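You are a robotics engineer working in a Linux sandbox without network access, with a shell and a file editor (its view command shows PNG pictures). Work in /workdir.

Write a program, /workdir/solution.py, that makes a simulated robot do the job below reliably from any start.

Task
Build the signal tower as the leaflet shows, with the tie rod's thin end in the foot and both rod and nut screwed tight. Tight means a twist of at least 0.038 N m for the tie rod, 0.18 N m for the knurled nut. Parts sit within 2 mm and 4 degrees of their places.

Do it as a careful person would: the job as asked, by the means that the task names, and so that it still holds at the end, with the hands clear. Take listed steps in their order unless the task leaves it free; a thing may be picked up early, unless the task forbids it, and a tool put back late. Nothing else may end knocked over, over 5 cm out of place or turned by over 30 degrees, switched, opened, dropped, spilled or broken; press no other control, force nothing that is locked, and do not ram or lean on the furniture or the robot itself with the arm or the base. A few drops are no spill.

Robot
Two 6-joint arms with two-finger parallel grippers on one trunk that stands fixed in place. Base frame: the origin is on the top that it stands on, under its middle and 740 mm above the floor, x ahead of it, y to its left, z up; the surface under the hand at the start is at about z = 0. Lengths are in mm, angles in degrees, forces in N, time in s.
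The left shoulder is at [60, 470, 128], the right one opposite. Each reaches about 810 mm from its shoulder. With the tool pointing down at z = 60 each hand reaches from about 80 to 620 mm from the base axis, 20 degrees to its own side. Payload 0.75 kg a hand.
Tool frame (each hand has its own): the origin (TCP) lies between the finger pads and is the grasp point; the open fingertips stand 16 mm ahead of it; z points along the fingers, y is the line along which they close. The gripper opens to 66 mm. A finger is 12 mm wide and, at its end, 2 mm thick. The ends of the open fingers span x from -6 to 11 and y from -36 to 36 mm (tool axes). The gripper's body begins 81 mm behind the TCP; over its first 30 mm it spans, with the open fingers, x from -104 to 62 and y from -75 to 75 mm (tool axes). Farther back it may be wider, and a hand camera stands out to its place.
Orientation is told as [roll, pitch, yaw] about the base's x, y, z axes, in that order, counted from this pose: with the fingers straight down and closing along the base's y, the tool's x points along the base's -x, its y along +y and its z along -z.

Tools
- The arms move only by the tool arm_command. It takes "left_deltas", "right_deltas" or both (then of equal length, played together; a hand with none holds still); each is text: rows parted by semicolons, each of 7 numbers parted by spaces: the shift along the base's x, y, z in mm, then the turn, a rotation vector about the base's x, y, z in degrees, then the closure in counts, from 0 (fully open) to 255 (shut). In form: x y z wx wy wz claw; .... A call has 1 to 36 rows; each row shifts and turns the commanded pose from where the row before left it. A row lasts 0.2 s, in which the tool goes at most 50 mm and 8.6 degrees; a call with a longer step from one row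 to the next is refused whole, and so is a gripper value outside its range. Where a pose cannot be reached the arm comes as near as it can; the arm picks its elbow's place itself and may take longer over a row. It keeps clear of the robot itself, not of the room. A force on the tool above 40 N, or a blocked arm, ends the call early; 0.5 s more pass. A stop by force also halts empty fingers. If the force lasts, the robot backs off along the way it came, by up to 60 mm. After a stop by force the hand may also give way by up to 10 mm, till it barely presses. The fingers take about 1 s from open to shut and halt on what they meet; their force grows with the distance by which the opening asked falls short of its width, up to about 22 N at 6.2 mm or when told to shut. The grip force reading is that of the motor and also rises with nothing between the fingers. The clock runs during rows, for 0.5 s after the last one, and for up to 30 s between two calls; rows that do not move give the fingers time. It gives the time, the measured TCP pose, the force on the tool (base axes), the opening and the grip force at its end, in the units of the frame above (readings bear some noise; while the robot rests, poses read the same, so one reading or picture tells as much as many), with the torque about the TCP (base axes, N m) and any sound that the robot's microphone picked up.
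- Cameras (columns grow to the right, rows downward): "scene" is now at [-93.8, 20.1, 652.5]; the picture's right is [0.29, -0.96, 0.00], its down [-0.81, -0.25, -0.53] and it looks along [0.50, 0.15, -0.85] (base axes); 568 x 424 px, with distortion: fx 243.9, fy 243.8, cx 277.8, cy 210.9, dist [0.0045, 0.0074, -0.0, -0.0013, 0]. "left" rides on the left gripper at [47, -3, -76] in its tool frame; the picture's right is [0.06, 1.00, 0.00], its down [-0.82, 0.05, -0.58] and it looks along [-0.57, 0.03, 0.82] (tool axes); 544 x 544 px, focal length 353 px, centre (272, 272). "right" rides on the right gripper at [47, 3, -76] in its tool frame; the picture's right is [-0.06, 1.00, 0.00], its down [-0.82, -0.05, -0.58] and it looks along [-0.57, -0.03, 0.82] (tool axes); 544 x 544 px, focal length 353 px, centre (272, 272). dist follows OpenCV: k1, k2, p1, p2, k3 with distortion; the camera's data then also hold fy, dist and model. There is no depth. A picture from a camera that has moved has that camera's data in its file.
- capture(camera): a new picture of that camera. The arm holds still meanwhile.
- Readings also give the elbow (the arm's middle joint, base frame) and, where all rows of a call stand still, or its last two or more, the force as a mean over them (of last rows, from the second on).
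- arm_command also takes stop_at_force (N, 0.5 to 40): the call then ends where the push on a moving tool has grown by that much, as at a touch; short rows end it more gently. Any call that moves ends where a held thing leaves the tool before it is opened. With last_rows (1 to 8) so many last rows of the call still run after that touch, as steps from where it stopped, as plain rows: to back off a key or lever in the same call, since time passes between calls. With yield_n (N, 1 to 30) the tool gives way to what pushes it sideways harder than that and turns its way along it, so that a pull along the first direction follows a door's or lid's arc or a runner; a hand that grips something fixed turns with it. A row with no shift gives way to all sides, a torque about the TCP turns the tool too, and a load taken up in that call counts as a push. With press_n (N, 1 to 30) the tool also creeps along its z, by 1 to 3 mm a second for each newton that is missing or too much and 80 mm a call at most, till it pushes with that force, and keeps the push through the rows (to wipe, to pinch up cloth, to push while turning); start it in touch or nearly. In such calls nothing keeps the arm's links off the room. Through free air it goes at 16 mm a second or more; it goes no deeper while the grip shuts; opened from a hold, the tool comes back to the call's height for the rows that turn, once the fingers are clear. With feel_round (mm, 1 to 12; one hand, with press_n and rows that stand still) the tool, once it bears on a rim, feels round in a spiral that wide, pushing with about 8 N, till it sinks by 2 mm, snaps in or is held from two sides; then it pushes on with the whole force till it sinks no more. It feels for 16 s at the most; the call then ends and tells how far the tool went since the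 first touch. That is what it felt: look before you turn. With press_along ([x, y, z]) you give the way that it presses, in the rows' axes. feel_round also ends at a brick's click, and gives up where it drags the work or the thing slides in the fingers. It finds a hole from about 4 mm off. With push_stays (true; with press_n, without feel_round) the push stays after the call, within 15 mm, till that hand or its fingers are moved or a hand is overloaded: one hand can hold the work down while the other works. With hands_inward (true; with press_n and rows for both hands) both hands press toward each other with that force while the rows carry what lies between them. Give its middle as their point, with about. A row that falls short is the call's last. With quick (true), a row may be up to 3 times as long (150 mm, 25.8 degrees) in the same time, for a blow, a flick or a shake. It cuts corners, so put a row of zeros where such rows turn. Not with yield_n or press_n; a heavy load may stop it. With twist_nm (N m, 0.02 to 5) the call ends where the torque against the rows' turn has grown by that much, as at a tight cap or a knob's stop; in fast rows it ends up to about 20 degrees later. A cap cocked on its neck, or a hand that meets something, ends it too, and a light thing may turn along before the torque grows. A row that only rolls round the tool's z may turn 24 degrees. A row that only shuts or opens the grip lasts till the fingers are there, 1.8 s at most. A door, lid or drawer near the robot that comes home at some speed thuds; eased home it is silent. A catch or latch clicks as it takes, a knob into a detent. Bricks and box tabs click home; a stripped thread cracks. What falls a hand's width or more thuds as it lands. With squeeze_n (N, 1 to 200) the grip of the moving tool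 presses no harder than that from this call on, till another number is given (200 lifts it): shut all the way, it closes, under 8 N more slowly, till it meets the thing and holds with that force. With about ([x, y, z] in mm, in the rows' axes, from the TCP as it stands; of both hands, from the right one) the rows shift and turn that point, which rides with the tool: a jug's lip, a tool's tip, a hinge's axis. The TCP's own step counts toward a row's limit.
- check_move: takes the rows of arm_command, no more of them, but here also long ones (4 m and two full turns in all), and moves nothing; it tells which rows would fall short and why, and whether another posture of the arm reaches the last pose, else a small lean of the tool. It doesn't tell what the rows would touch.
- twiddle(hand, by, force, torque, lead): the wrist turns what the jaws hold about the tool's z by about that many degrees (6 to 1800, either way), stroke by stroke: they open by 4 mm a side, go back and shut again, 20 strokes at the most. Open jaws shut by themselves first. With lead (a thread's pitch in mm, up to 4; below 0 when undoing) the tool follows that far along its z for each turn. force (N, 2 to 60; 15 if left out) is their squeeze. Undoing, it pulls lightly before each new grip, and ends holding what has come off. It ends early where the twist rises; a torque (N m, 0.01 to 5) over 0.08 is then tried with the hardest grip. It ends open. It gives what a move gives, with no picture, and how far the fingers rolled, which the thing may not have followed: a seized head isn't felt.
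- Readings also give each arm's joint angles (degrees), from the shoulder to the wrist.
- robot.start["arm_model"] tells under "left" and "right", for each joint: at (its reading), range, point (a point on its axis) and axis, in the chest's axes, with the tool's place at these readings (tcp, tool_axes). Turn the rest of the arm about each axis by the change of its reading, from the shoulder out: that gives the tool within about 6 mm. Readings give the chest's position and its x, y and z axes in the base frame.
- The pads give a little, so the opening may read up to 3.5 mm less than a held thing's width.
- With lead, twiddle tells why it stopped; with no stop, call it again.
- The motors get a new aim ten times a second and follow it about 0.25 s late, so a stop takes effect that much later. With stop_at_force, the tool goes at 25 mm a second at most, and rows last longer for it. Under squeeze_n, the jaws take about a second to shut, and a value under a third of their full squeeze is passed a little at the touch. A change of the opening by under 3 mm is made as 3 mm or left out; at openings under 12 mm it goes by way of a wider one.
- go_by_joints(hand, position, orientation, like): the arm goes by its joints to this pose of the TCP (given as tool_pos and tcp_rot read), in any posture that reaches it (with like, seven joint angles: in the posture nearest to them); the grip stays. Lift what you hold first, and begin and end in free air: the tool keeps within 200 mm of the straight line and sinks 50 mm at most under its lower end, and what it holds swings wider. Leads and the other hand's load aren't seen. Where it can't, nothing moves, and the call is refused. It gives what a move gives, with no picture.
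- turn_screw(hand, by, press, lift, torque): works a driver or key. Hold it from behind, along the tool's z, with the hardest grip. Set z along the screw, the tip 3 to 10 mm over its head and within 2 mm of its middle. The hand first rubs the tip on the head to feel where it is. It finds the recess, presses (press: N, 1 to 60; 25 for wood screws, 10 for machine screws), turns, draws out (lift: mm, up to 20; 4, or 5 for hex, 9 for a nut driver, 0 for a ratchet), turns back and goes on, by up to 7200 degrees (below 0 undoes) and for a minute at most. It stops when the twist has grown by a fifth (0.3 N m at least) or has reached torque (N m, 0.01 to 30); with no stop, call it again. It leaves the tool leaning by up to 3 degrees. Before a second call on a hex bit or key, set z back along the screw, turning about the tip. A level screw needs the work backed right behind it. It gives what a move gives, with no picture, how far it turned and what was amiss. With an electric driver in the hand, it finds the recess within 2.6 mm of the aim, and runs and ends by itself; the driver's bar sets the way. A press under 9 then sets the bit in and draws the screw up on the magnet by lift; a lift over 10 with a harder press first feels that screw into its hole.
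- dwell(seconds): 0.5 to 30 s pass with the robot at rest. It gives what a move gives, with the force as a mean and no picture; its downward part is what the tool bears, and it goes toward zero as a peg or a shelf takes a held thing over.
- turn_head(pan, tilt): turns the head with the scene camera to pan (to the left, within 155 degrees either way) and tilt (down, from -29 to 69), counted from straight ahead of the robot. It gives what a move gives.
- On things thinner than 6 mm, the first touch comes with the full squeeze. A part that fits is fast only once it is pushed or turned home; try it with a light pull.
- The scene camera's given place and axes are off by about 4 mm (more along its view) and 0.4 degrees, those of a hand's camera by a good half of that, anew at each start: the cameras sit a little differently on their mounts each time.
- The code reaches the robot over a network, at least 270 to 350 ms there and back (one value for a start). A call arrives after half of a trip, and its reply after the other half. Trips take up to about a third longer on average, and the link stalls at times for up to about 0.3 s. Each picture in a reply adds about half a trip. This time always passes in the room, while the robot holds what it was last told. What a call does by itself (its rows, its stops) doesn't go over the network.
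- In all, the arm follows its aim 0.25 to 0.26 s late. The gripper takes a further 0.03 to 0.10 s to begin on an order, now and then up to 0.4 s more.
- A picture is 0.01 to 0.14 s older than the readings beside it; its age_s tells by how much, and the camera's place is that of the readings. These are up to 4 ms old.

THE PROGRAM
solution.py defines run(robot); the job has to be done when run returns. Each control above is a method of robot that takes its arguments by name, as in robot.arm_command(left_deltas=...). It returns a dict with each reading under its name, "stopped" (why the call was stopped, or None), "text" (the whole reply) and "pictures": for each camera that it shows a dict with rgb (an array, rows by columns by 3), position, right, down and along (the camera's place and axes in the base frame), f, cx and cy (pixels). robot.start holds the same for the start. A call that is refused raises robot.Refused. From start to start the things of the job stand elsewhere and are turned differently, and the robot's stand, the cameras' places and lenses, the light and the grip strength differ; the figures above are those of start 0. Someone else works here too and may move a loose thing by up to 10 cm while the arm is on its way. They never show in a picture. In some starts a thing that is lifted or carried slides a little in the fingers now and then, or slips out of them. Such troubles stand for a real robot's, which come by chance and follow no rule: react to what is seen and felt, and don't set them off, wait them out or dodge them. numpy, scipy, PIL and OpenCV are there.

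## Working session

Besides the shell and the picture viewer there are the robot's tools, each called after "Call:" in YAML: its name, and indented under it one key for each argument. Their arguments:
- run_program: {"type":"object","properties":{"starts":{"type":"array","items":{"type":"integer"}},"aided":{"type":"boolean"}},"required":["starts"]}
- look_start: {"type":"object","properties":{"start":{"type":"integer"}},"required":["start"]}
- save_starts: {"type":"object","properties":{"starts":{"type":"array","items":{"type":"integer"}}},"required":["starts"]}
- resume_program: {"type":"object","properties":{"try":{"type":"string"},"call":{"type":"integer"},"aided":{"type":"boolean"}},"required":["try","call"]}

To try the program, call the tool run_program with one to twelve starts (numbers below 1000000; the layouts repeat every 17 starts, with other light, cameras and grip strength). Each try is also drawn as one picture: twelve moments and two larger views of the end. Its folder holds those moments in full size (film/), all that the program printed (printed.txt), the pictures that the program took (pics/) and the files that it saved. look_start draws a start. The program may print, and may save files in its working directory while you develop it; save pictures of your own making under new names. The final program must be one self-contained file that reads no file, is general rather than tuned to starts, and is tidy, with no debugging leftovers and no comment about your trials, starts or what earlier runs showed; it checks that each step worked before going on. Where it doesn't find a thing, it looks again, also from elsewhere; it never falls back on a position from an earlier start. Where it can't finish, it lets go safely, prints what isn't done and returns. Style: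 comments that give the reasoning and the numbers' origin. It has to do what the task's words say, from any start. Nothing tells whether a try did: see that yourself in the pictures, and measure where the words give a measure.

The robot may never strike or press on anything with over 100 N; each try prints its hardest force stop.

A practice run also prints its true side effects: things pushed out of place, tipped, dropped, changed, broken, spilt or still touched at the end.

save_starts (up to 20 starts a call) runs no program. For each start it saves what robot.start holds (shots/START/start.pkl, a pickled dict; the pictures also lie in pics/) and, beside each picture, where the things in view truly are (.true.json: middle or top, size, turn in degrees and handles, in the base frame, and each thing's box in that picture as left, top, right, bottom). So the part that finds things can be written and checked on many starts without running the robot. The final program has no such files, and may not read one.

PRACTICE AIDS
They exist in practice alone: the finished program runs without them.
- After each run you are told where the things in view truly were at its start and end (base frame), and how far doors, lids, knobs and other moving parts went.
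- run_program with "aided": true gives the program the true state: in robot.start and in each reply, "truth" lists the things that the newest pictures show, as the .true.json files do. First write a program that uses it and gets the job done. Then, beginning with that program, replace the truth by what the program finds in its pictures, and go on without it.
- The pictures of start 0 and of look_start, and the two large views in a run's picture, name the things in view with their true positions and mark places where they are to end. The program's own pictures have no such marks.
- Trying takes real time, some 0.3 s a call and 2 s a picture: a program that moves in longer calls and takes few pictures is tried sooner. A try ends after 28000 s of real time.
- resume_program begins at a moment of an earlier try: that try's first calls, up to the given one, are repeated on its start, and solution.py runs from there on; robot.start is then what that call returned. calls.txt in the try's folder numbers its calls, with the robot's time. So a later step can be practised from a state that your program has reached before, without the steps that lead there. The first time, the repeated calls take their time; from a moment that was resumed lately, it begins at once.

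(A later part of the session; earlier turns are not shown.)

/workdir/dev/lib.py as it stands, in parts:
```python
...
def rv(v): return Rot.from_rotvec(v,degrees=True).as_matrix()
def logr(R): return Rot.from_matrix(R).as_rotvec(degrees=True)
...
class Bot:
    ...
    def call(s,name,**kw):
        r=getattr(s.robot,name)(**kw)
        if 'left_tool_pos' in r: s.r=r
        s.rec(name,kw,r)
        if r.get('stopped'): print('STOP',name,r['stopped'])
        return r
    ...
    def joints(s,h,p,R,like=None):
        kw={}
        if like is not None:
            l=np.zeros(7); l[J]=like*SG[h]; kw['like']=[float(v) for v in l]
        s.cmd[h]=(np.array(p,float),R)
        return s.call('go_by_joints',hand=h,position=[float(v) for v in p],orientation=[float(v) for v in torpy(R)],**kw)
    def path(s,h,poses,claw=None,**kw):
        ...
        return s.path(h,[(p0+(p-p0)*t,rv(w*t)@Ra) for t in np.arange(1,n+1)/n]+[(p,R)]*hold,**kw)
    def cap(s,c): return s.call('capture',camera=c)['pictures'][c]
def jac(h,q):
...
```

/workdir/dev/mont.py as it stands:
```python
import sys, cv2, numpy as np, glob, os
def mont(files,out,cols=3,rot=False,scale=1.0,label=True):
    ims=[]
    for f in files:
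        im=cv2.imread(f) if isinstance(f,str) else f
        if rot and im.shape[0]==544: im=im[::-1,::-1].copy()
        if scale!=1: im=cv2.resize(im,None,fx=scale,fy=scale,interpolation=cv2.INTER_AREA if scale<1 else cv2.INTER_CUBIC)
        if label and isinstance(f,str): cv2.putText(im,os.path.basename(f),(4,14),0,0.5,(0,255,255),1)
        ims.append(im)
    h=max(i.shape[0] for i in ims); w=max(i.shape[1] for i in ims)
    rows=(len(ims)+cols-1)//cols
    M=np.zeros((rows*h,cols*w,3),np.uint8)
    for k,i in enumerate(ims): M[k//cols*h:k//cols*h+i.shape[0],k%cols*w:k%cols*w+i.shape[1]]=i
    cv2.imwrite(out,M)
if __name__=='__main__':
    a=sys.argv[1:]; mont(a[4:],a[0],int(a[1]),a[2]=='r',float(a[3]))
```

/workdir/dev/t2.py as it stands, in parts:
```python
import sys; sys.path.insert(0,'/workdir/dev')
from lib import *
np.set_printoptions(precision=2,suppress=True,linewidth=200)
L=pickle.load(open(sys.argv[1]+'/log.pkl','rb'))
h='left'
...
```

Call:
run_program:
  starts: [1,13]
  aided: true

```text
start 1: the program ran to its end; ended at 510 s after 142 calls; force stops 0; side effects: none; picture: runs/006_start1/film.png
truly, at the start (base frame, mm): buzzer middle [105.0, -297.0, 26.0], turned 37.0 degrees; white lamp tier middle [338.0, 148.0, 26.0], turned 173.0 degrees; blue lamp tier middle [194.0, -135.0, 26.0], turned -170.0 degrees; green lamp tier middle [99.0, 318.0, 26.0], turned 65.0 degrees; orange lamp tier middle [207.0, 284.0, 26.0], turned 143.0 degrees; red lamp tier middle [72.0, 212.0, 26.0], turned 149.0 degrees; tower cover middle [53.0, -123.0, 14.0], turned -169.0 degrees; tie rod middle [316.0, -158.0, 25.0], turned 0.0 degrees; knurled nut middle [188.0, -252.0, 17.0], turned 0.0 degrees; signal tower leaflet middle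 [481.0, 26.0, 133.0], turned -90.0 degrees; tower kit board middle [210.0, 20.0, 13.0], turned -90.0 degrees; tower foot middle [165.0, 20.0, 36.0], turned -90.0 degrees
truly, at the end (base frame, mm): buzzer middle [105.0, -297.0, 26.0], turned 37.0 degrees; white lamp tier middle [338.0, 148.0, 26.0], turned 173.0 degrees; blue lamp tier middle [194.0, -135.0, 26.0], turned -170.0 degrees; green lamp tier middle [99.0, 318.0, 26.0], turned 65.0 degrees; orange lamp tier middle [207.0, 284.0, 26.0], turned 143.0 degrees; red lamp tier middle [72.0, 212.0, 26.0], turned 149.0 degrees; tower cover middle [53.0, -123.0, 14.0], turned -169.0 degrees; tie rod middle [316.0, -158.0, 25.0], turned 0.0 degrees; knurled nut middle [188.0, -252.0, 17.0], turned 0.0 degrees
1  23.9  56.1  18.  100.9  96.4] [-0.35  1.26  1.44 -0.31 -0.46  0.24]
left [-36.1  -3.1 126.6 -53.4  57.5 -74.7] [-0.52  1.01  0.07  0.88  0.13  0.13]
left [-59.1  -2.5 103.  -14.1  80.9 -89. ] [ 0.04  0.23  1.09 -0.08  0.12  0.05]
left [-36.1 -36.3 127.3 -41.8  86.9 -92.4] [-0.87  0.47 -0.05  0.82  0.01  0.13]
right [ 76.   20.7  62.4  12.5  67.8 156.1] [-0.29  0.21  1.48 -0.14 -0.02 -0.61]
right [ 67.8  12.   84.2  10.7  78.8 121.9] [ 0.09  2.06 -0.42  0.04  0.15  0.  ]
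right [ 68.3  31.7  59.5  -8.9  89.2 -96. ] [-0.23  0.41  1.04  0.28 -0.01  0.43]
right [ 60.2  34.9  45.4  51.1 108.1  89. ] [ 0.21  0.39  1.13 -0.5  -0.08 -0.62]
right [ 33.9  -9.3 115.2  54.2  66.6  89.5] [ 0.29  1.3  -0.03 -0.36  0.18  0.02]
right [ 73.3   9.2  88.2   3.   82.7 115.2] [-0.16  0.33  0.92  0.33  0.11 -0.17]
right [  78.2   29.7   64.3  -19.1   73.1 -124.6] [-0.39 -0.04  1.52  0.39  0.01  0.23]
right [ 48.3   2.1 107.9  15.8  66.9 -76.8] [ 0.04  1.13  0.09 -0.3   0.32 -0.93]
right [  72.1   38.6   46.1  -11.3   89.5 -121.7] [-0.12 -0.28  2.13  0.17 -0.57  0.31]
right [ 11.  -12.7 125.2  52.9  79.2  70.5] [-0.16  0.69  0.04 -0.98  0.5  -0.63]
right [ 61.1  33.9  42.4  49.6 108.5  93.7] [-0.32  0.31  1.02 -0.12  0.33 -0.31]
right [  80.    28.6   51.   -21.7   80.8 -133.9] [-0.57  1.31  1.21  0.49 -0.65  0.08]
right [  9.3 -17.2 133.   44.7  55.3 157.1] [ 0.2   0.79 -0.21 -0.75  0.38 -0.39]
right [  37.4   -8.6  113.3   10.2   60.6 -140.8] [-0.36 -0.02  1.01 -0.07  0.18  0.23]
right [ 50.2  16.7  87.2  47.4  54.  160. ] [-0.43  0.51  1.   -0.16  0.12 -1.03]
right [  79.5   23.4   69.9  -13.9   61.8 -150. ] [-0.32  0.09  1.48  0.34  0.03  0.33]
right [  46.5   39.2   53.1   16.9   95.9 -111.6] [ 0.16  0.33  1.01 -0.64 -0.03 -0.67]
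right [  69.5   16.4   83.6   -2.6   76.8 -150.2] [-0.25  1.46  0.19  0.2   0.04  0.1 ]
right [ 25.5  12.7 103.6  41.5  93.6  52.1] [ 0.24  1.22  0.3  -0.7  -0.12 -0.76]
right [  72.6   36.3   43.6  -16.    94.8 -113.8] [-0.37 -0.01  1.58  0.47 -0.02  0.03]
right [ 75.3  17.9  79.9  14.4  51.8 153.8] [-0.51  1.29  0.92  0.02 -0.1  -0.69]
right [61.7 27.  71.2 49.2 88.6 82.1] [ 0.29 -0.05  1.75 -0.48 -0.28 -0.33]
right [ 55.2   3.8 112.5  28.   56.2 102.4] [ 0.54  0.92  0.62  0.01 -0.03 -0.48]
right [ 77.3  23.2  73.3   6.3  56.9 166.6] [-0.31  0.03  1.47  0.08  0.13 -0.45]
right [  47.8   20.7   85.2    7.4   76.6 -156.7] [ 0.34  1.31  0.64 -0.05 -0.35  0.31]
right [  73.     5.4  106.3  -17.9   57.4 -123.7] [-0.01  1.01  0.45  0.33  0.36 -0.15]

start 13: the program ran to its end; ended at 455 s after 135 calls; force stops 0; side effects: none; picture: runs/006_start13/film.png
truly, at the start (base frame, mm): buzzer middle [230.0, -215.0, 26.0], turned 27.0 degrees; white lamp tier middle [378.0, 37.0, 26.0], turned -14.0 degrees; blue lamp tier middle [397.0, 161.0, 26.0], turned -101.0 degrees; green lamp tier middle [214.0, 352.0, 26.0], turned -52.0 degrees; orange lamp tier middle [416.0, 345.0, 26.0], turned -49.0 degrees; red lamp tier middle [197.0, 246.0, 26.0], turned -105.0 degrees; tower cover middle [178.0, -83.0, 19.0], turned -103.0 degrees; tie rod middle [416.0, -108.0, 25.0], turned 0.0 degrees; knurled nut middle [296.0, -226.0, 17.0], turned 116.0 degrees; tower foot middle [265.0, 70.0, 36.0], turned -90.0 degrees; tower kit board middle [310.0, 70.0, 13.0], turned -90.0 degrees; signal tower leaflet middle [572.0, 77.0, 133.0], turned -91.0 degrees
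truly, at the end (base frame, mm): buzzer middle [230.0, -215.0, 26.0], turned 27.0 degrees; white lamp tier middle [378.0, 37.0, 26.0], turned -14.0 degrees; blue lamp tier middle [397.0, 161.0, 26.0], turned -101.0 degrees; green lamp tier middle [214.0, 352.0, 26.0], turned -52.0 degrees; orange lamp tier middle [416.0, 345.0, 26.0], turned -49.0 degrees; red lamp tier middle [197.0, 246.0, 26.0], turned -105.0 degrees; tower cover middle [178.0, -83.0, 19.0], turned -103.0 degrees; tie rod middle [416.0, -108.0, 25.0], turned 0.0 degrees; knurled nut middle [296.0, -226.0, 17.0], turned 116.0 degrees
]
left [-54.8  22.1  81.1  -9.6  59.7 168.5] [-0.52  0.38  1.38  0.13 -0.24 -0.45]
left [-60.4  24.4  79.   12.1  67.  129.9] [ 0.28  0.53  0.88 -0.38 -0.48  0.46]
left [ -61.1   15.2   81.4  -19.    62.6 -137.8] [-0.    2.01 -0.32  0.1   0.45  0.36]
left [-63.8  36.8  57.1   6.3  80.8 165.3] [ 0.08  0.55  0.87 -0.16 -0.07 -0.51]
right [  57.1    9.8  109.1  -45.9   27.  -116.9] [-0.12  0.25  0.11 -0.25  0.05  0.89]
right [ 57.6  18.4  83.8   2.8  75.9 -43.1] [-0.21  0.31  1.11 -0.35  0.04 -0.28]
right [  60.5   23.1   65.6   -9.6   62.8 -118.9] [-0.25  0.53  1.08  0.08  0.37  0.43]
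right [  37.9   45.5   29.7   -9.8   96.5 -135.9] [-0.16  0.58  0.93  0.16  0.02  0.19]
right [  72.8  -16.8  113.7  -37.9   62.2 -114.3] [-0.18  1.29 -0.27  0.62  0.19 -0.38]
right [ 59.7  30.5  54.9  11.1  90.7 115.3] [ 0.47  0.71  0.53 -0.26  0.22 -0.23]
right [37.9 27.1 88.7 47.  75.  71.1] [ 0.3   1.9   0.04 -0.42 -0.27  0.25]
right [32.  11.3 91.1 52.7 70.1 91.3] [ 0.33  1.46  0.31 -0.59 -0.21 -0.46]
right [ 63.7  27.1  61.7   3.   91.6 105.6] [-0.11  0.65  0.64  0.17 -0.08 -0.53]
right [ 43.6  22.2  80.4  15.2  75.8 -77.9] [ 0.56  1.86 -0.45 -0.5   0.54  0.9 ]
right [ 16.1   7.9 102.2  53.8  77.   75.9] [ 0.41  1.58 -0.39 -0.62  0.07 -0.14]
right [  80.4   48.7   31.3  -43.9   93.6 -102.7] [-0.22  1.47 -0.83  0.36  0.78 -0.39]
right [ 72.3  -0.3 129.1 -66.3  26.1 -91.7] [ 0.54  1.47 -0.73  1.26  0.84 -1.01]
right [  78.6   51.7   25.3  -41.2   95.8 -105.1] [-0.2   1.65 -1.05 -0.16  0.49 -0.49]
right [  82.2   57.1   24.2  -37.9   82.3 -149.9] [-0.31  2.17 -0.82  0.28  0.47 -0.45]
right [  35.2   13.7   86.7   10.1   65.8 -143.5] [ 0.43  1.92 -0.55 -0.62  0.25 -0.19]
right [  70.6   46.9   29.2   -8.1   77.1 -163. ] [0.2  0.6  0.7  0.22 0.53 0.68]
right [ 60.5  21.1  83.6  45.9  42.1 116. ] [ 0.51  1.85 -0.08 -0.92  0.05  0.08]
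right [ 41.5  18.2  97.   27.   42.7 128. ] [ 0.38  1.49  0.28 -0.1  -0.2  -0.09]
right [ 62.2   7.   94.5   1.8  76.2 -18.8] [-0.25  1.37  0.79  0.18  0.12  0.47]
right [81.5 43.2 46.4 -1.3 91.6 83.3] [-0.2   0.49  1.01  0.14 -0.14 -0.33]
right [  61.7   36.9   51.7   -2.    88.6 -158.9] [ 0.43  2.28 -0.27 -0.02  0.43  0.43]
right [ 26.   33.7  71.   43.1 102.   60.9] [ 0.45  1.66  0.27 -0.38 -0.35 -0.41]
right [ 66.5  36.   49.5  17.9  66.2 147.5] [ 0.04  0.41  1.19 -0.02  0.47 -0.29]
right [ 48.1  22.5  86.2  26.6  66.  101. ] [ 0.18  1.74 -0.19 -0.14  0.12  0.51]
right [ 51.8  -2.6 109.2  35.6  61.5 103.7] [-0.11  1.29 -0.21 -0.33  0.2  -0.19]
```

```bash
cd /workdir; ls -la --time-style=full-iso runs/006_start1 runs/006_start13 | grep -E "log|solution"; P=runs/006_start1/pics; python3 dev/mont.py pics/a.png 7 n 0.5 $(ls $P/*left.png | grep -v 000_ | head -26)
```

```text
-rw-r--r-- 1 agent agent 49961704 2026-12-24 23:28:10.889224892 +0000 log.pkl
-rw-r--r-- 1 agent agent     2003 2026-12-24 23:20:36.049118266 +0000 solution.py
-rw-r--r-- 1 agent agent 49925184 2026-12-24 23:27:38.925226327 +0000 log.pkl
-rw-r--r-- 1 agent agent     2003 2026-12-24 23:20:34.843393067 +0000 solution.py
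```

View /workdir/pics/a.png

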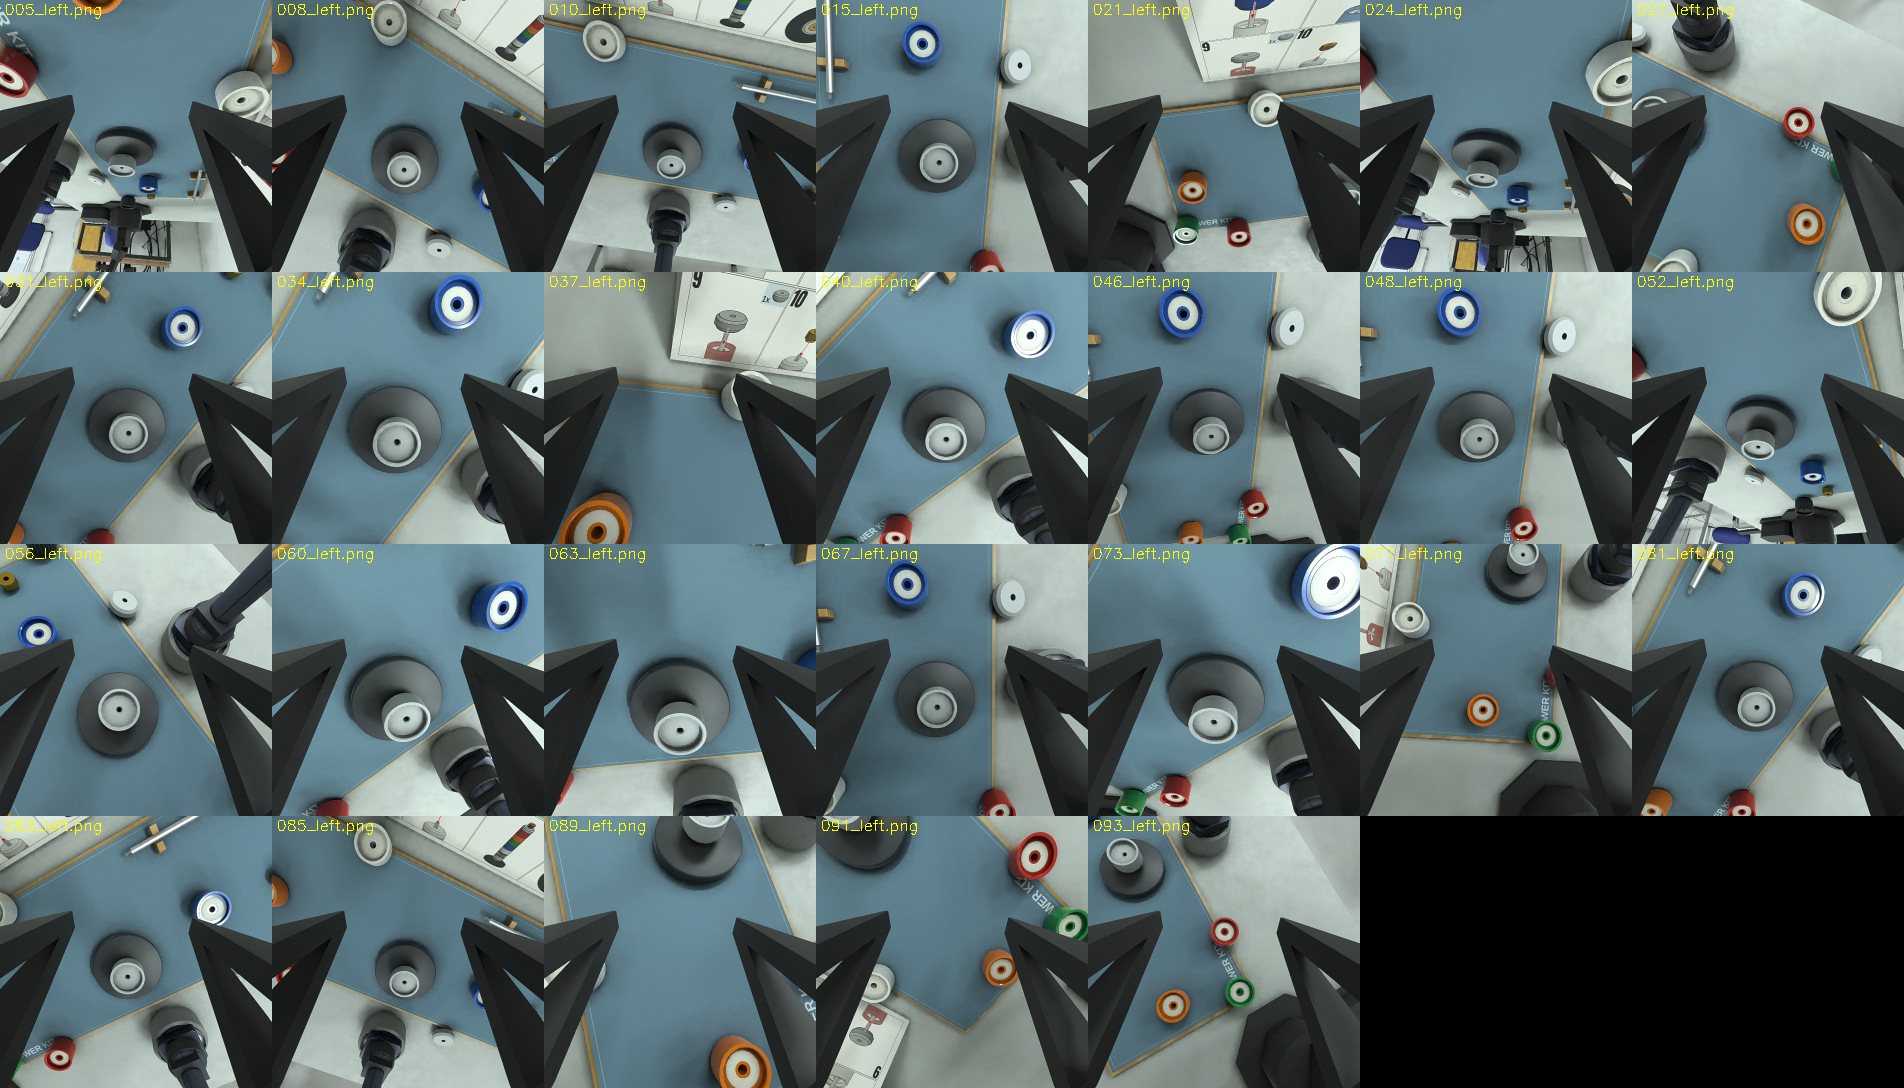

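```bash
cd /workdir; df -h . | tail -1; python3 - <<'EOF'
import cv2,numpy as np,sys
sys.path.insert(0,'dev')
from mont import mont
def crop(f,x,y,s,o=600):
    im=cv2.imread(f); im=cv2.copyMakeBorder(im,200,200,200,200,0)
    return cv2.resize(im[y-s+200:y+s+200,x-s+200:x+s+200],(o,o),interpolation=cv2.INTER_CUBIC)
A='runs/002_start1/pics/';B='runs/006_start1/pics/'
mont([crop(A+'023_left.png',228,150,130),crop(A+'018_left.png',245,183,85),crop(A+'030_right.png',262,185,60),crop(B+'052_left.png',255,300,80),crop(B+'024_left.png',245,310,80),crop(B+'046_left.png',400,112,60),crop(A+'032_right.png',300,215,70),crop(A+'035_right.png',290,190,50),crop(A+'009_left.png',248,460,90)],'pics/a.png',3)
EOF
```

```text
/dev/vda        252G  1.7G   80G   3% /
```

View /workdir/pics/a.png

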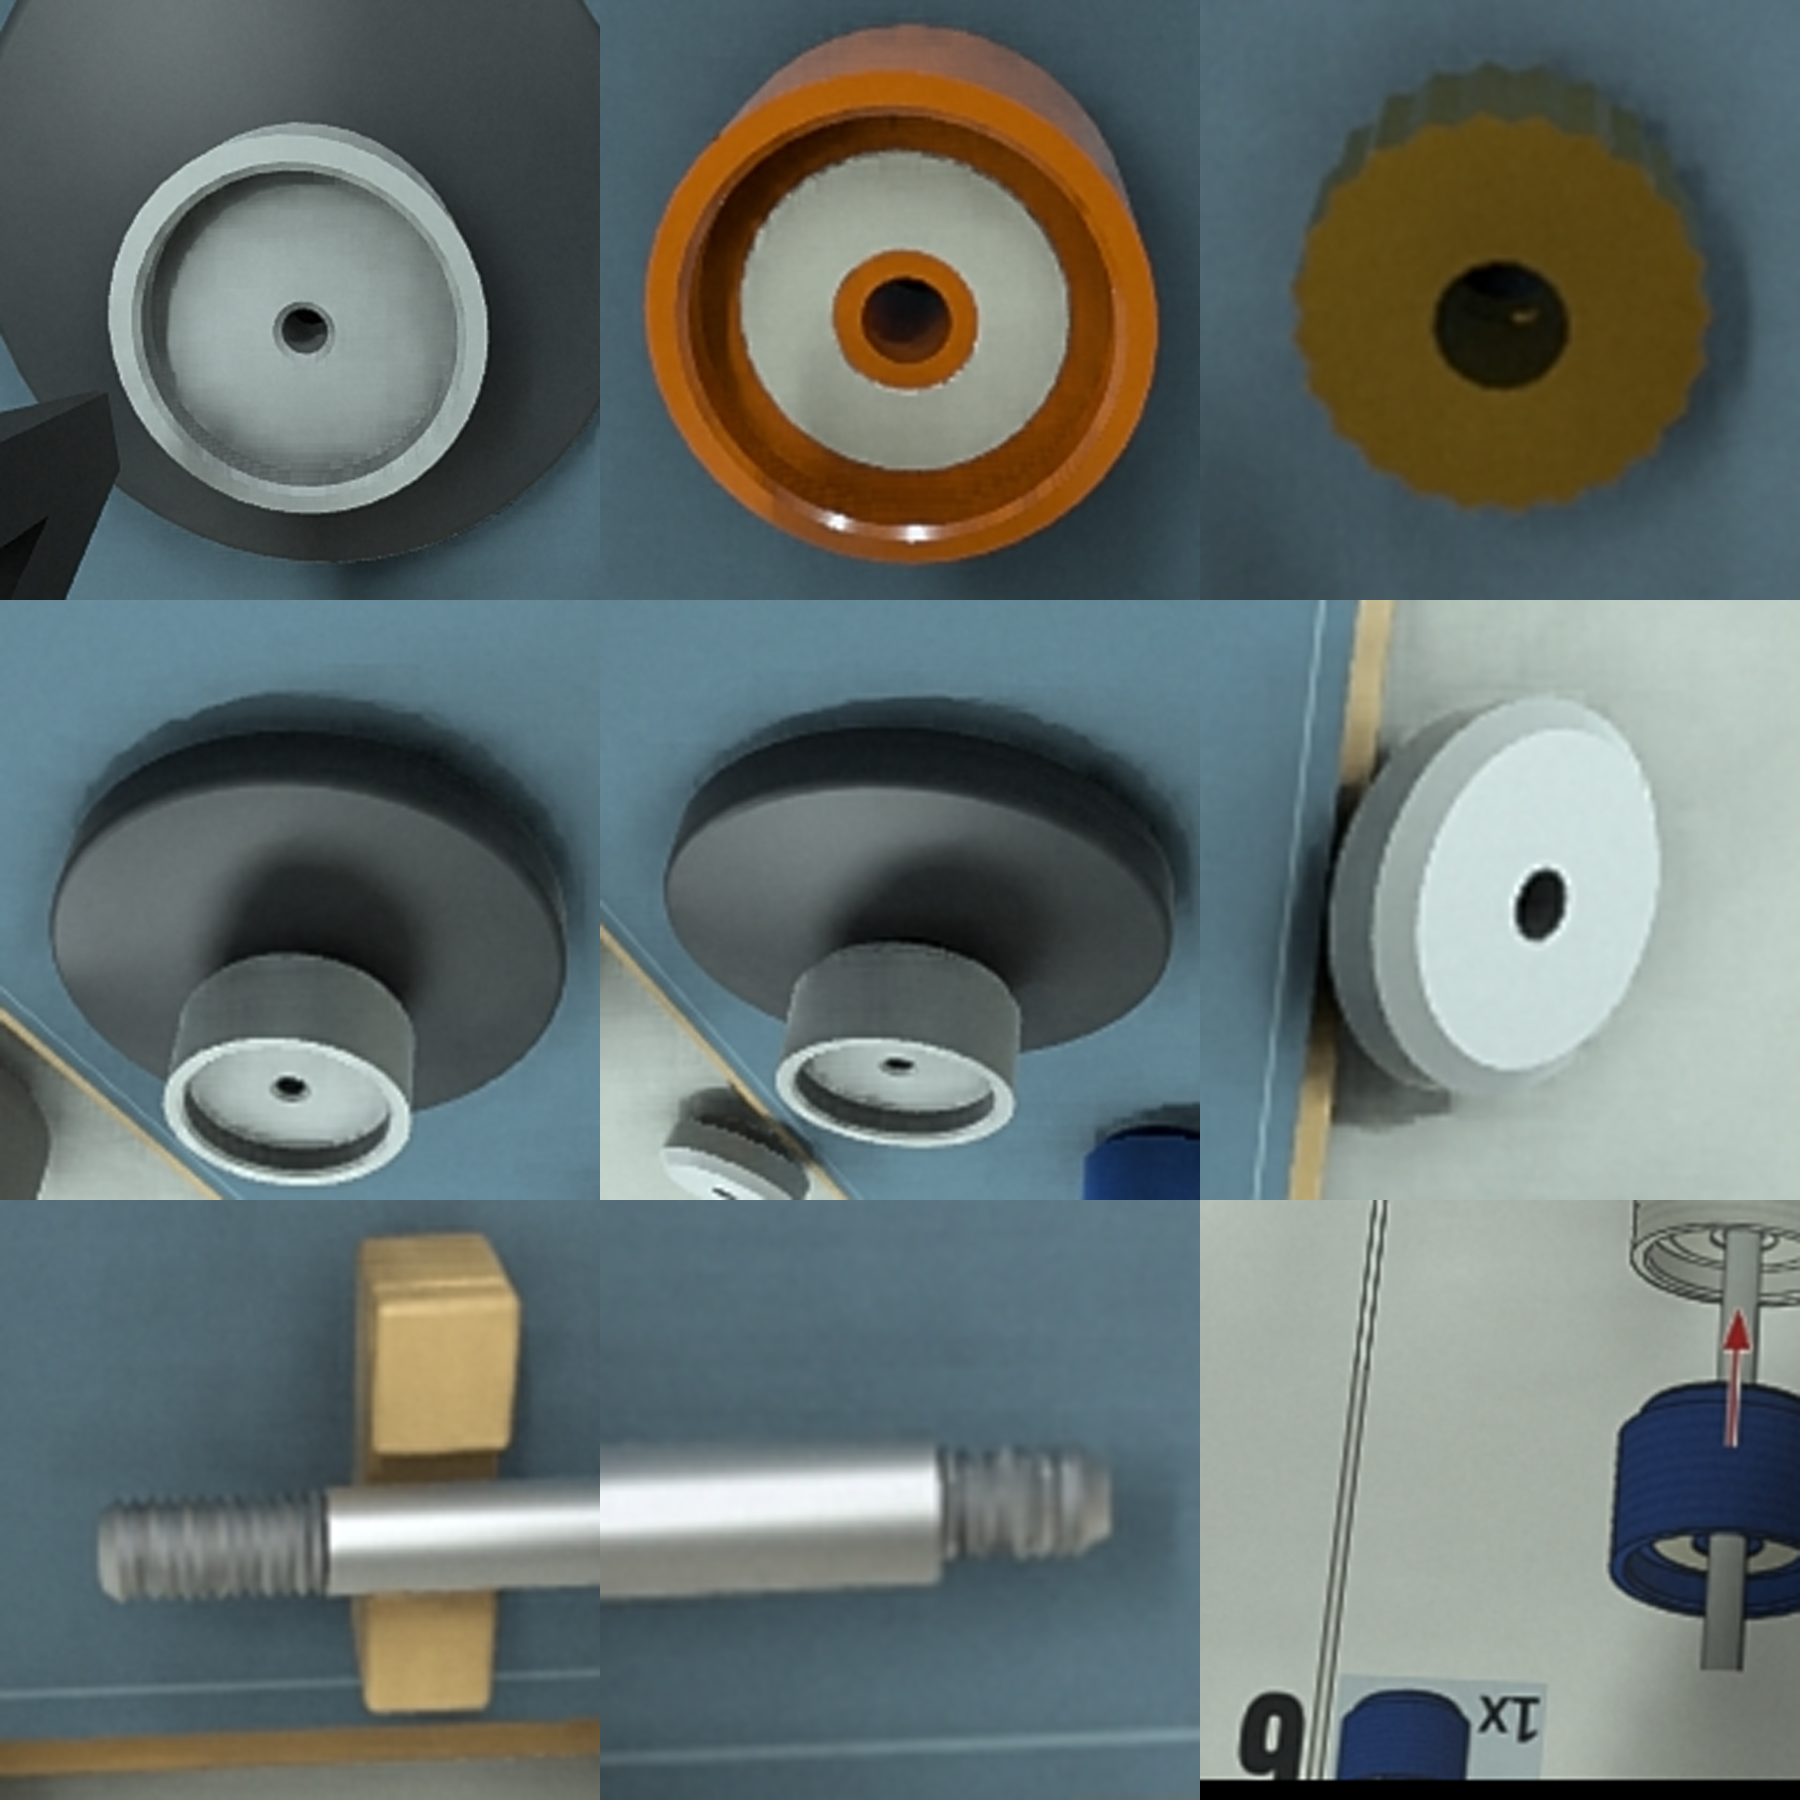

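```bash
cd /workdir; cat > dev/vis0.py <<'EOF'
import sys; sys.path.insert(0,'/workdir/dev')
from lib import *
import cv2
def unit(v): return v/np.linalg.norm(v,axis=-1,keepdims=True)
class View:
    def __init__(s,pic,fingers=True):
        s.rgb=pic['rgb']; s.p=np.array(pic['position'],float)
        U,_,Vt=np.linalg.svd(np.array([pic['right'],pic['down'],pic['along']],float)); s.C=U@Vt
        s.f=pic['f']; s.c=np.array([pic['cx'],pic['cy']])-0.5
        s.img=cv2.GaussianBlur(np.sqrt(s.rgb.astype('f4')/255),(0,0),0.8)
        s.free=np.ones(s.rgb.shape[:2],bool)
        if fingers:
            m=np.zeros(s.rgb.shape[:2],'u1')
            cv2.fillPoly(m,[np.array([[0,225],[150,180],[170,225],[75,544],[0,544]]),np.array([[544,232],[385,180],[368,230],[465,544],[544,544]])],1)
            s.free=m==0
    def proj(s,X,p=None,C=None):
        c=(X-(s.p if p is None else p))@np.swapaxes(s.C if C is None else C,-1,-2)
        return c[...,:2]/np.maximum(c[...,2:],1)*s.f+s.c
    def inside(s,uv,m=4):
        h,w=s.free.shape; ok=(uv[...,0]>m)&(uv[...,0]<w-1-m)&(uv[...,1]>m)&(uv[...,1]<h-1-m)
        i=np.clip(np.round(uv).astype(int),0,[w-1,h-1]); return ok&s.free[i[...,1],i[...,0]]
    def oriented(s,blur):
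        gx=cv2.Sobel(s.img,cv2.CV_32F,1,0)/8; gy=cv2.Sobel(s.img,cv2.CV_32F,0,1)/8; out=[]
        for a in np.arange(8)*np.pi/8:
            al=np.linalg.norm(gx*np.cos(a)+gy*np.sin(a),axis=2); ac=np.linalg.norm(gy*np.cos(a)-gx*np.sin(a),axis=2)
            e=np.clip((al-2*ac)/0.03,0,1).astype('f4')*s.free
            k=2*int(blur)+1
            out.append(cv2.GaussianBlur(cv2.dilate(e,cv2.getStructuringElement(cv2.MORPH_ELLIPSE,(k,k))),(0,0),blur*0.7))
        return np.array(out)
    def search(s,uv,n,rng,ridge):
        t=np.arange(-rng-2,rng+2.01,0.5); tg=n[:,::-1]*[1,-1]
        P=uv[:,None]+t[None,:,None]*n[:,None]; prof=0
        for o in (-1,0,1):
            Q=(P+o*tg[:,None]).astype('f4'); prof=prof+cv2.remap(s.img,Q[...,0],Q[...,1],cv2.INTER_CUBIC,borderMode=cv2.BORDER_REPLICATE)/3
        g=np.linalg.norm(prof[:,5:-3]-prof[:,3:-5],axis=2)
        L=prof.sum(2); rd=np.maximum(L[:,4:-4]-np.maximum(L[:,:-8],L[:,8:]),0)*0.5
        g=np.where(ridge[:,None],rd,g); t=t[4:-4]
        pk=np.zeros_like(g); pk[:,1:-1]=np.where((g[:,1:-1]>=g[:,:-2])&(g[:,1:-1]>g[:,2:]),g[:,1:-1],0)
        k=np.clip((np.minimum(pk,0.05)**0.7*np.exp(-t**2/rng**2)).argmax(1),1,len(t)-2); i=np.arange(len(k))
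        if ridge.any(): g=np.where(ridge[:,None],L[:,4:-4],g)
        a,b,c=g[i,k-1],g[i,k],g[i,k+1]
        return t[k]+0.5*np.clip((a-c)/(2*(a-2*b+c)-1e-9),-1,1),pk[i,k]
class Body:
    def __init__(s,prof,rings):
        s.prof=np.array(prof,float); s.rings=rings
        m=np.zeros((1100,260),'u1'); cv2.fillPoly(m,[np.round((s.prof+[0,2])*4).astype('i4')],1)
        m=cv2.erode(m,np.ones((5,5),'u1')); s.solid=m>0
    def hidden(s,X,eye):
        d=unit(eye-X); t=np.r_[1:8:0.7,8:130:2.5]
        P=X[:,None]+d[:,None]*t[None,:,None]
        r=np.minimum(np.hypot(P[...,0],P[...,1])*4+.5,259).astype(int); z=np.clip((P[...,2]+2)*4+.5,0,1099).astype(int)
        return s.solid[z,r].any(1)
    def edges(s,eye,f):
        X=[];T=[];I=[]
        for k,(r,z) in enumerate(s.rings):
            n=int(np.clip(2*np.pi*r*f/np.linalg.norm(eye-[0,0,z])/5,16,90)); a=np.arange(n)*2*np.pi/n
            X.append(np.c_[r*np.cos(a),r*np.sin(a),z+0*a]); T.append(np.c_[-np.sin(a),np.cos(a),0*a]); I+=[k]*n
        X=np.vstack(X);T=np.vstack(T);I=np.array(I); v=~s.hidden(X,eye)
        return X[v],T[v],I[v]
GEO=dict(
 foot=[(58,0),(58,12),(25,54),(21.8,54),(20.5,52.5),(20.5,47),(3,46),(4.2,47),(25,30)],
 tier=[(25,33),(21.8,33),(17,26.5),(7.5,26.5),(4.75,26.5),(25,6)],
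 cover=[(21,19),(25,16),(25,6),(4.75,19)],
 nut=[(12.7,16),(4,16)],
 board=[(137,317,9),(140,320,8),(131,311,9)])
def bodies(G):
    f=G['foot'];t=G['tier'];c=G['cover'];n=G['nut']
    return dict(
     foot=Body([(0,0),f[0],f[1],(14,f[1][1]+3),(14,f[8][1]),f[8],f[2],f[3],f[4],f[5],f[7],f[6],(3,35),(0,35)],f),
     tier=Body([(t[4][0],0),(20,0),(20,t[5][1]),t[5],t[0],t[1],(20.5,31.5),(20.5,t[2][1]),t[2],t[4]],t),
     cover=Body([(c[3][0],0),(20,0),(20,c[2][1]),c[2],c[1],c[0],c[3]],c),
     nut=Body([(4,0),(12.7,0),n[0],n[1]],n))
def world_edges(v,things,B,G,BD,p=None):
    p=v.p if p is None else p
    X=[];T=[];I=[];O=[]
    for k,(a,b,z) in enumerate(G['board']):
        for ax,(u,w) in enumerate(((a,b),(b,a))):
            for sg in (-1,1):
                t=np.arange(-w+6,w-5,6.); P=np.zeros((len(t),3)); P[:,ax]=sg*u; P[:,1-ax]=t; P[:,2]=z; P[:,:2]+=B
                D=np.zeros_like(P); D[:,1-ax]=1; o=np.zeros_like(P); o[:,ax]=sg
                X.append(P);T.append(D);O.append(o);I+=[('board',k,None)]*len(t)
    for name,kind,c in things:
        x,t,i=BD[kind].edges(p-c,v.f); X.append(x+c);T.append(t);O.append(unit(x*[1,1,0]));I+=[(kind,k,name) for k in i]
    X=np.vstack(X);T=np.vstack(T);O=np.vstack(O)
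    ok=np.ones(len(X),bool)
    for name,kind,c in things:
        d=unit(p-X); m=c+[0,0,16]-X; al=(m*d).sum(1); near=(np.linalg.norm(m-al[:,None]*d,axis=1)<(62 if kind=='foot' else 33))&(al>0)
        ok&=~(near&np.array([i[2]!=name for i in I]))
    return X[ok],T[ok],O[ok],[i for i,o in zip(I,ok) if o]
def measure(v,X,T,I,rng):
    uv=v.proj(X); t=unit(v.proj(X+T*0.1)-uv+1e-12); n=t[:,::-1]*[1,-1]
    ok=v.inside(uv)&((X-v.p)@v.C[2]>30)
    idx=np.nonzero(ok)[0]
    ridge=np.array([I[i][:2]==('board',2) for i in idx])
    d,g=v.search(uv[idx],n[idx],rng,ridge); k=g>np.where(ridge,0.008,0.012)
    return idx[k],uv[idx][k]+n[idx][k]*d[k,None],n[idx][k],len(idx)
def coarse(v,X,T,amp=7,step=1.0):
    uv=v.proj(X); t=v.proj(X+T*0.1)-uv; ch=np.round((np.arctan2(t[:,1],t[:,0])+np.pi/2)/(np.pi/8)).astype(int)%8
    ok=((X-v.p)@v.C[2]>30)&(np.abs(uv-272).max(1)<330); X=X[ok];ch=ch[ok]
    M=v.oriented(4); g=np.arange(-amp,amp+.01,step); W=np.array(np.meshgrid(g,g,g)).reshape(3,-1).T
    Cs=Rot.from_rotvec(W,degrees=True).as_matrix()@v.C
    U=v.proj(X[None],C=Cs); ins=v.inside(U); U=np.clip(U.round().astype(int),0,543)
    sc=((M[ch[None],U[...,1],U[...,0]]-0.25)*ins).sum(1); v.C=Cs[sc.argmax()]
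def refine(v,things,B,G,BD,rngs):
    for rng in rngs:
        X,T,O,I=world_edges(v,things,B,G,BD); idx,m,n,tot=measure(v,X,T,I,rng); Xi=X[idx]
        for it in range(4):
            r=((v.proj(Xi)-m)*n).sum(1); Jm=[]
            for k in range(6):
                d=np.zeros(6); d[k]=1e-3
                Jm.append((((v.proj(Xi,v.p+d[:3],v.C@rv(d[3:]).T)-m)*n).sum(1)-r)/1e-3)
            Jm=np.array(Jm).T; w=1/(1+(r/max(rng/4,0.5))**2)**2
            H=Jm.T@(Jm*w[:,None]); d=-np.linalg.solve(H+np.eye(6)*0.05,Jm.T@(w*r)); v.p=v.p+d[:3]; v.C=v.C@rv(d[3:]).T
    return dict(X=X,T=T,O=O,I=I,idx=idx,m=m,n=n,r=r,w=w,tot=tot,H=H,J=Jm)
def draw(v,res,sc=2):
    im=cv2.resize(v.rgb[...,::-1].copy(),None,fx=sc,fy=sc,interpolation=cv2.INTER_CUBIC)
    uv=v.proj(res['X']); good=np.zeros(len(uv),bool); good[res['idx'][np.abs(res['r'])<0.7]]=1
    for u,g,i in zip(uv,good,v.inside(uv)):
        if i: cv2.circle(im,tuple(((u+.5)*sc-.5).round().astype(int)),1,(0,255,0) if g else (0,0,255),-1)
    return im
def load(run):
    L=pickle.load(open(run+'/log.pkl','rb')); tr=L[0][2]['truth']; tr=tr['things'] if isinstance(tr,dict) else tr
    T={t['name']:t for t in tr}; B=np.array(T['tie rod']['centre'][:2])-[106,-178]
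    things=[('foot','foot',np.array([B[0]-45,B[1],9.]))]
    for n,t in T.items():
        kind='tier' if 'tier' in n else 'cover' if 'cover' in n else 'nut' if 'nut' in n else None
        if kind and t['tilt']==0: things.append((n,kind,np.array([*t['centre'][:2],t['foot_top_z'][0]])))
    shots=[]
    for e in L:
        if 'left_tool_pos' in e[2]: last=e
        if e[0]=='capture' and e[1]['camera']!='scene':
            h=e[1]['camera']; shots.append(dict(h=h,pic=e[2]['pictures'][h],r=last[2],cmd=last[3][h]))
    return things,B,shots
EOF
cat > dev/t3.py <<'EOF'
from vis0 import *
from mont import mont
np.set_printoptions(precision=2,suppress=True,linewidth=200)
BD=bodies(GEO)
for run in ('runs/006_start1','runs/006_start13'):
    things,B,shots=load(run); ims=[]; out=[]
    for k,s in enumerate(shots):
        v=View(s['pic']); p0,C0=v.p.copy(),v.C.copy()
        X,T,O,I=world_edges(v,things,B,GEO,BD); coarse(v,X,T)
        res=refine(v,things,B,GEO,BD,[14,10,8,6,4,3,2])
        fr=(np.abs(res['r'])<0.7).sum()/res['tot']
        print(k,s['h'],'%.2f'%fr,v.p-p0,logr(v.C.T@C0))
        out.append((v.p,v.C,fr))
        if k<4 or k in(30,31): ims.append(draw(v,res))
    pickle.dump(out,open(run+'/poses.pkl','wb'))
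    if run.endswith('t1'): mont(ims,'pics/a.png',3,scale=0.6)
EOF
time python3 dev/t3.py
```

```text
0 left 0.47 [ 0.06  3.3  -2.05] [-1.06  3.21  3.43]
1 left 0.38 [ 0.74  4.62 -0.24] [-0.02  1.38  3.03]
2 left 0.45 [ 8.09  2.91 -4.9 ] [0.36 3.41 2.08]
3 left 0.52 [15.59  6.56 -2.72] [0.59 5.85 2.81]
4 left 0.55 [ 4.89  9.12 -4.73] [-2.16  3.39  3.44]
5 left 0.54 [ 1.96  4.28 -2.81] [-0.76  3.23  3.38]
6 left 0.46 [ 3.43 -2.7   3.69] [1.99 3.01 1.19]
7 left 0.41 [9.03 6.22 0.16] [0.02 3.7  3.31]
8 left 0.39 [ 4.59 -1.82 -1.18] [2.7  2.   3.29]
9 left 0.38 [-2.79 -1.97 -1.29] [-0.67  0.18 -5.54]
10 left 0.36 [7.83 5.33 0.02] [0.11 3.24 3.21]
11 left 0.49 [ 8.97  4.89 -1.5 ] [1.36 3.61 2.18]
12 left 0.54 [14.82  6.91 -2.03] [0.73 5.45 2.63]
13 left 0.49 [ 4.21  5.31 -4.35] [-0.41  3.61  3.41]
14 left 0.47 [14.35  4.83  1.78] [0.48 5.87 1.95]
15 left 0.35 [ 3.03  2.49 -0.82] [1.18 2.94 2.84]
16 left 0.49 [ 9.85  6.8  -5.71] [0.28 3.68 3.56]
17 left 0.52 [16.68  6.65 -2.26] [0.64 6.05 2.76]
18 left 0.49 [ 9.2   6.27 -4.47] [0.7  3.45 3.28]
19 left 0.54 [ 1.3  -0.22  2.25] [-1.05  3.52  1.71]
20 left 0.42 [8.4  4.66 0.17] [0.23 3.61 2.8 ]
21 left 0.43 [11.23 10.08 -1.  ] [-0.89  3.82  3.14]
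22 left 0.44 [10.21 10.2  -3.25] [-0.95  3.28  3.2 ]
23 left 0.37 [ 3.75 -4.37 -0.  ] [-0.8   4.37  2.68]
24 left 0.64 [1.82 1.94 1.33] [1.1  2.68 3.01]
25 left 0.55 [12.82  3.78  2.67] [-0.68  5.51  1.11]
26 right 0.43 [-0.23  5.22 -1.23] [-0.68 -0.14  0.01]
27 right 0.41 [ 0.4   1.04 -1.54] [-0.   -0.19  0.21]
28 right 0.42 [ 2.17  1.63 -2.3 ] [-0.31  0.34  0.42]
29 right 0.43 [-0.68  2.99 -1.13] [-0.24 -0.01  0.23]
30 right 0.44 [ 3.83  3.92 -0.75] [-0.44  0.26  0.45]
31 right 0.55 [ 1.56  3.04 -4.41] [-0.65 -0.04  0.04]
32 right 0.45 [2.14 0.91 0.05] [-0.14  0.12  0.33]
33 right 0.37 [0.46 1.   0.24] [-0.29 -0.15  0.12]
34 right 0.40 [ 2.97  2.98 -2.19] [-0.73  0.48  0.55]
35 right 0.53 [ 5.36 -0.55 -1.  ] [0.16 0.5  0.21]
36 right 0.44 [-1.75  4.13  0.99] [-0.51 -0.24  0.17]
37 right 0.41 [ 2.54  0.56 -0.47] [-0.    0.21  0.15]
38 right 0.58 [ 3.99 -1.49 -2.35] [0.05 0.35 0.07]
39 right 0.45 [ 3.28 -3.51 -6.44] [ 0.67  0.83 -0.38]
40 right 0.48 [ 3.13  2.5  -4.54] [0.01 0.63 0.23]
41 right 0.46 [ 2.14  2.46 -1.76] [-0.54  0.19  0.14]
42 right 0.55 [  2.1    1.88 -10.67] [0.06 1.41 0.22]
43 right 0.45 [ 3.13  2.9  -2.64] [-0.5   0.79  0.67]
44 right 0.50 [ 4.49  5.52 -0.94] [-1.02  0.61  0.59]
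45 right 0.41 [ 5.28  3.14 -2.1 ] [-0.64  0.8   0.68]
46 right 0.42 [ 1.32  3.81 -1.73] [-0.68  0.16  0.07]
47 right 0.41 [ 4.2   3.   -3.25] [-0.32  1.08  0.19]
48 right 0.33 [-1.3  -3.64  0.92] [ 1.19 -0.53  0.3 ]
49 right 0.41 [ 3.17  1.33 -2.5 ] [ 0.02  0.52 -0.05]
50 right 0.55 [ 3.9  -0.23 -4.02] [0.3  0.7  0.12]
51 right 0.47 [ 2.5   2.49 -2.21] [-0.41  0.51  0.67]
0 left 0.38 [-1.46  6.16  0.51] [-2.64  1.88  3.82]
1 left 0.44 [-1.61 -0.36  3.42] [-0.82  1.46  4.14]
2 left 0.51 [ 1.53  7.11 -1.46] [-2.7   2.88  3.98]
3 left 0.37 [-0.9   1.72  3.6 ] [-1.97  1.4   4.03]
4 left 0.47 [-0.52 -1.28  4.44] [-0.25  2.14  3.66]
5 left 0.52 [0.94 0.34 5.63] [-0.38  2.79  3.06]
6 left 0.42 [-0.21  5.63  0.59] [-2.59  1.61  3.18]
7 left 0.41 [ 6.88  4.56 -7.38] [-2.08  3.3   2.87]
8 left 0.45 [0.67 3.78 7.55] [-1.57  2.87  3.64]
9 left 0.35 [ 1.53  0.86 -6.95] [-2.59  2.41  3.12]
10 left 0.38 [-3.8  -0.98 -0.14] [-1.25  1.33  4.18]
11 left 0.40 [-2.14  3.01  1.01] [-2.06  1.89  4.46]
12 left 0.45 [ 0.79 -0.27  4.61] [-0.68  2.1   3.85]
13 left 0.37 [15.71 -7.37  2.54] [1.43 4.55 2.78]
14 left 0.43 [1.47 0.61 4.7 ] [-1.54  1.86  4.46]
15 left 0.43 [3.49 6.3  5.18] [-2.69  3.08  3.77]
16 left 0.41 [8.45 1.14 0.8 ] [-0.69  4.33  3.29]
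17 left 0.40 [12.97 -1.06 -1.32] [-0.35  5.65  3.56]
18 left 0.34 [-0.47  1.03 -1.67] [-1.94  2.39  4.13]
19 left 0.38 [13.64  1.89  2.93] [-0.29  5.43  3.74]
20 left 0.39 [-3.92  5.22  0.22] [-2.71  0.9   2.88]
21 left 0.41 [-1.95  2.04 -1.31] [-3.06  2.23  2.52]
22 left 0.43 [5.29 6.25 1.94] [-2.17  3.56  4.24]
23 left 0.45 [ 1.95  4.4  -0.27] [-1.88  2.5   4.1 ]
24 left 0.55 [6.84 2.99 5.21] [-1.23  4.1   3.7 ]
25 left 0.47 [3.68 4.77 2.28] [-2.07  2.64  4.03]
26 right 0.57 [-11.15  16.84  10.85] [-5.99 -3.64  2.3 ]
27 right 0.38 [ 0.24  2.55 -1.27] [-1.33 -2.05  3.96]
28 right 0.35 [-2.21  8.66  3.47] [-2.66 -2.88  3.1 ]
29 right 0.54 [ 2.78 10.52 -7.52] [-3.01 -0.09  3.08]
30 right 0.52 [-13.96  12.04   2.45] [-3.17 -4.52  2.44]
31 right 0.45 [-6.41  5.68 -5.75] [-1.2  -2.78  3.17]
32 right 0.22 [-6.72 -2.24 -0.12] [-0.16 -2.33  3.24]
33 right 0.41 [-5.52  3.7  -0.34] [-1.65 -3.36  3.03]
34 right 0.59 [-4.64  6.05 -5.95] [-1.54 -2.27  3.21]
35 right 0.43 [ 2.13  0.52 -2.48] [-1.39 -1.59  3.58]
36 right 0.36 [-3.03  6.51 -1.05] [-2.05 -2.67  3.47]
37 right 0.41 [-10.62   6.61   0.54] [-2.68 -2.8   2.12]
38 right 0.36 [-0.55  2.38 -3.1 ] [ 0.68 -1.06  3.44]
39 right 0.41 [-10.21   6.36   0.78] [-2.58 -2.7   2.12]
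40 right 0.51 [-8.22  2.1  -2.5 ] [-1.24 -2.89  2.29]
41 right 0.45 [1.66 4.71 3.07] [-2.2  -2.16  3.67]
42 right 0.45 [-7.67  5.56 -2.76] [-1.54 -3.37  2.38]
43 right 0.34 [-6.32  4.63 -3.5 ] [-0.71 -3.17  3.24]
44 right 0.62 [-6.55  2.67 -2.42] [-1.05 -3.66  4.32]
45 right 0.43 [-1.92  1.72 -1.86] [-1.27 -2.59  3.74]
46 right 0.34 [-3.38 -0.17 -1.  ] [ 1.52 -0.63  2.66]
47 right 0.49 [-6.71  7.99 -3.05] [-2.17 -2.83  3.1 ]
48 right 0.44 [-8.03 11.77  2.06] [-2.58 -3.26  3.11]
49 right 0.39 [-5.33  1.05 -3.55] [ 0.26 -3.01  2.86]
50 right 0.32 [ 0.08  1.58 -1.3 ] [-0.79 -0.62  4.97]
51 right 0.46 [-4.67  8.23 -4.21] [-1.63 -3.09  3.68]
real	0m57.480s
user	0m48.273s
sys	0m9.293s
```

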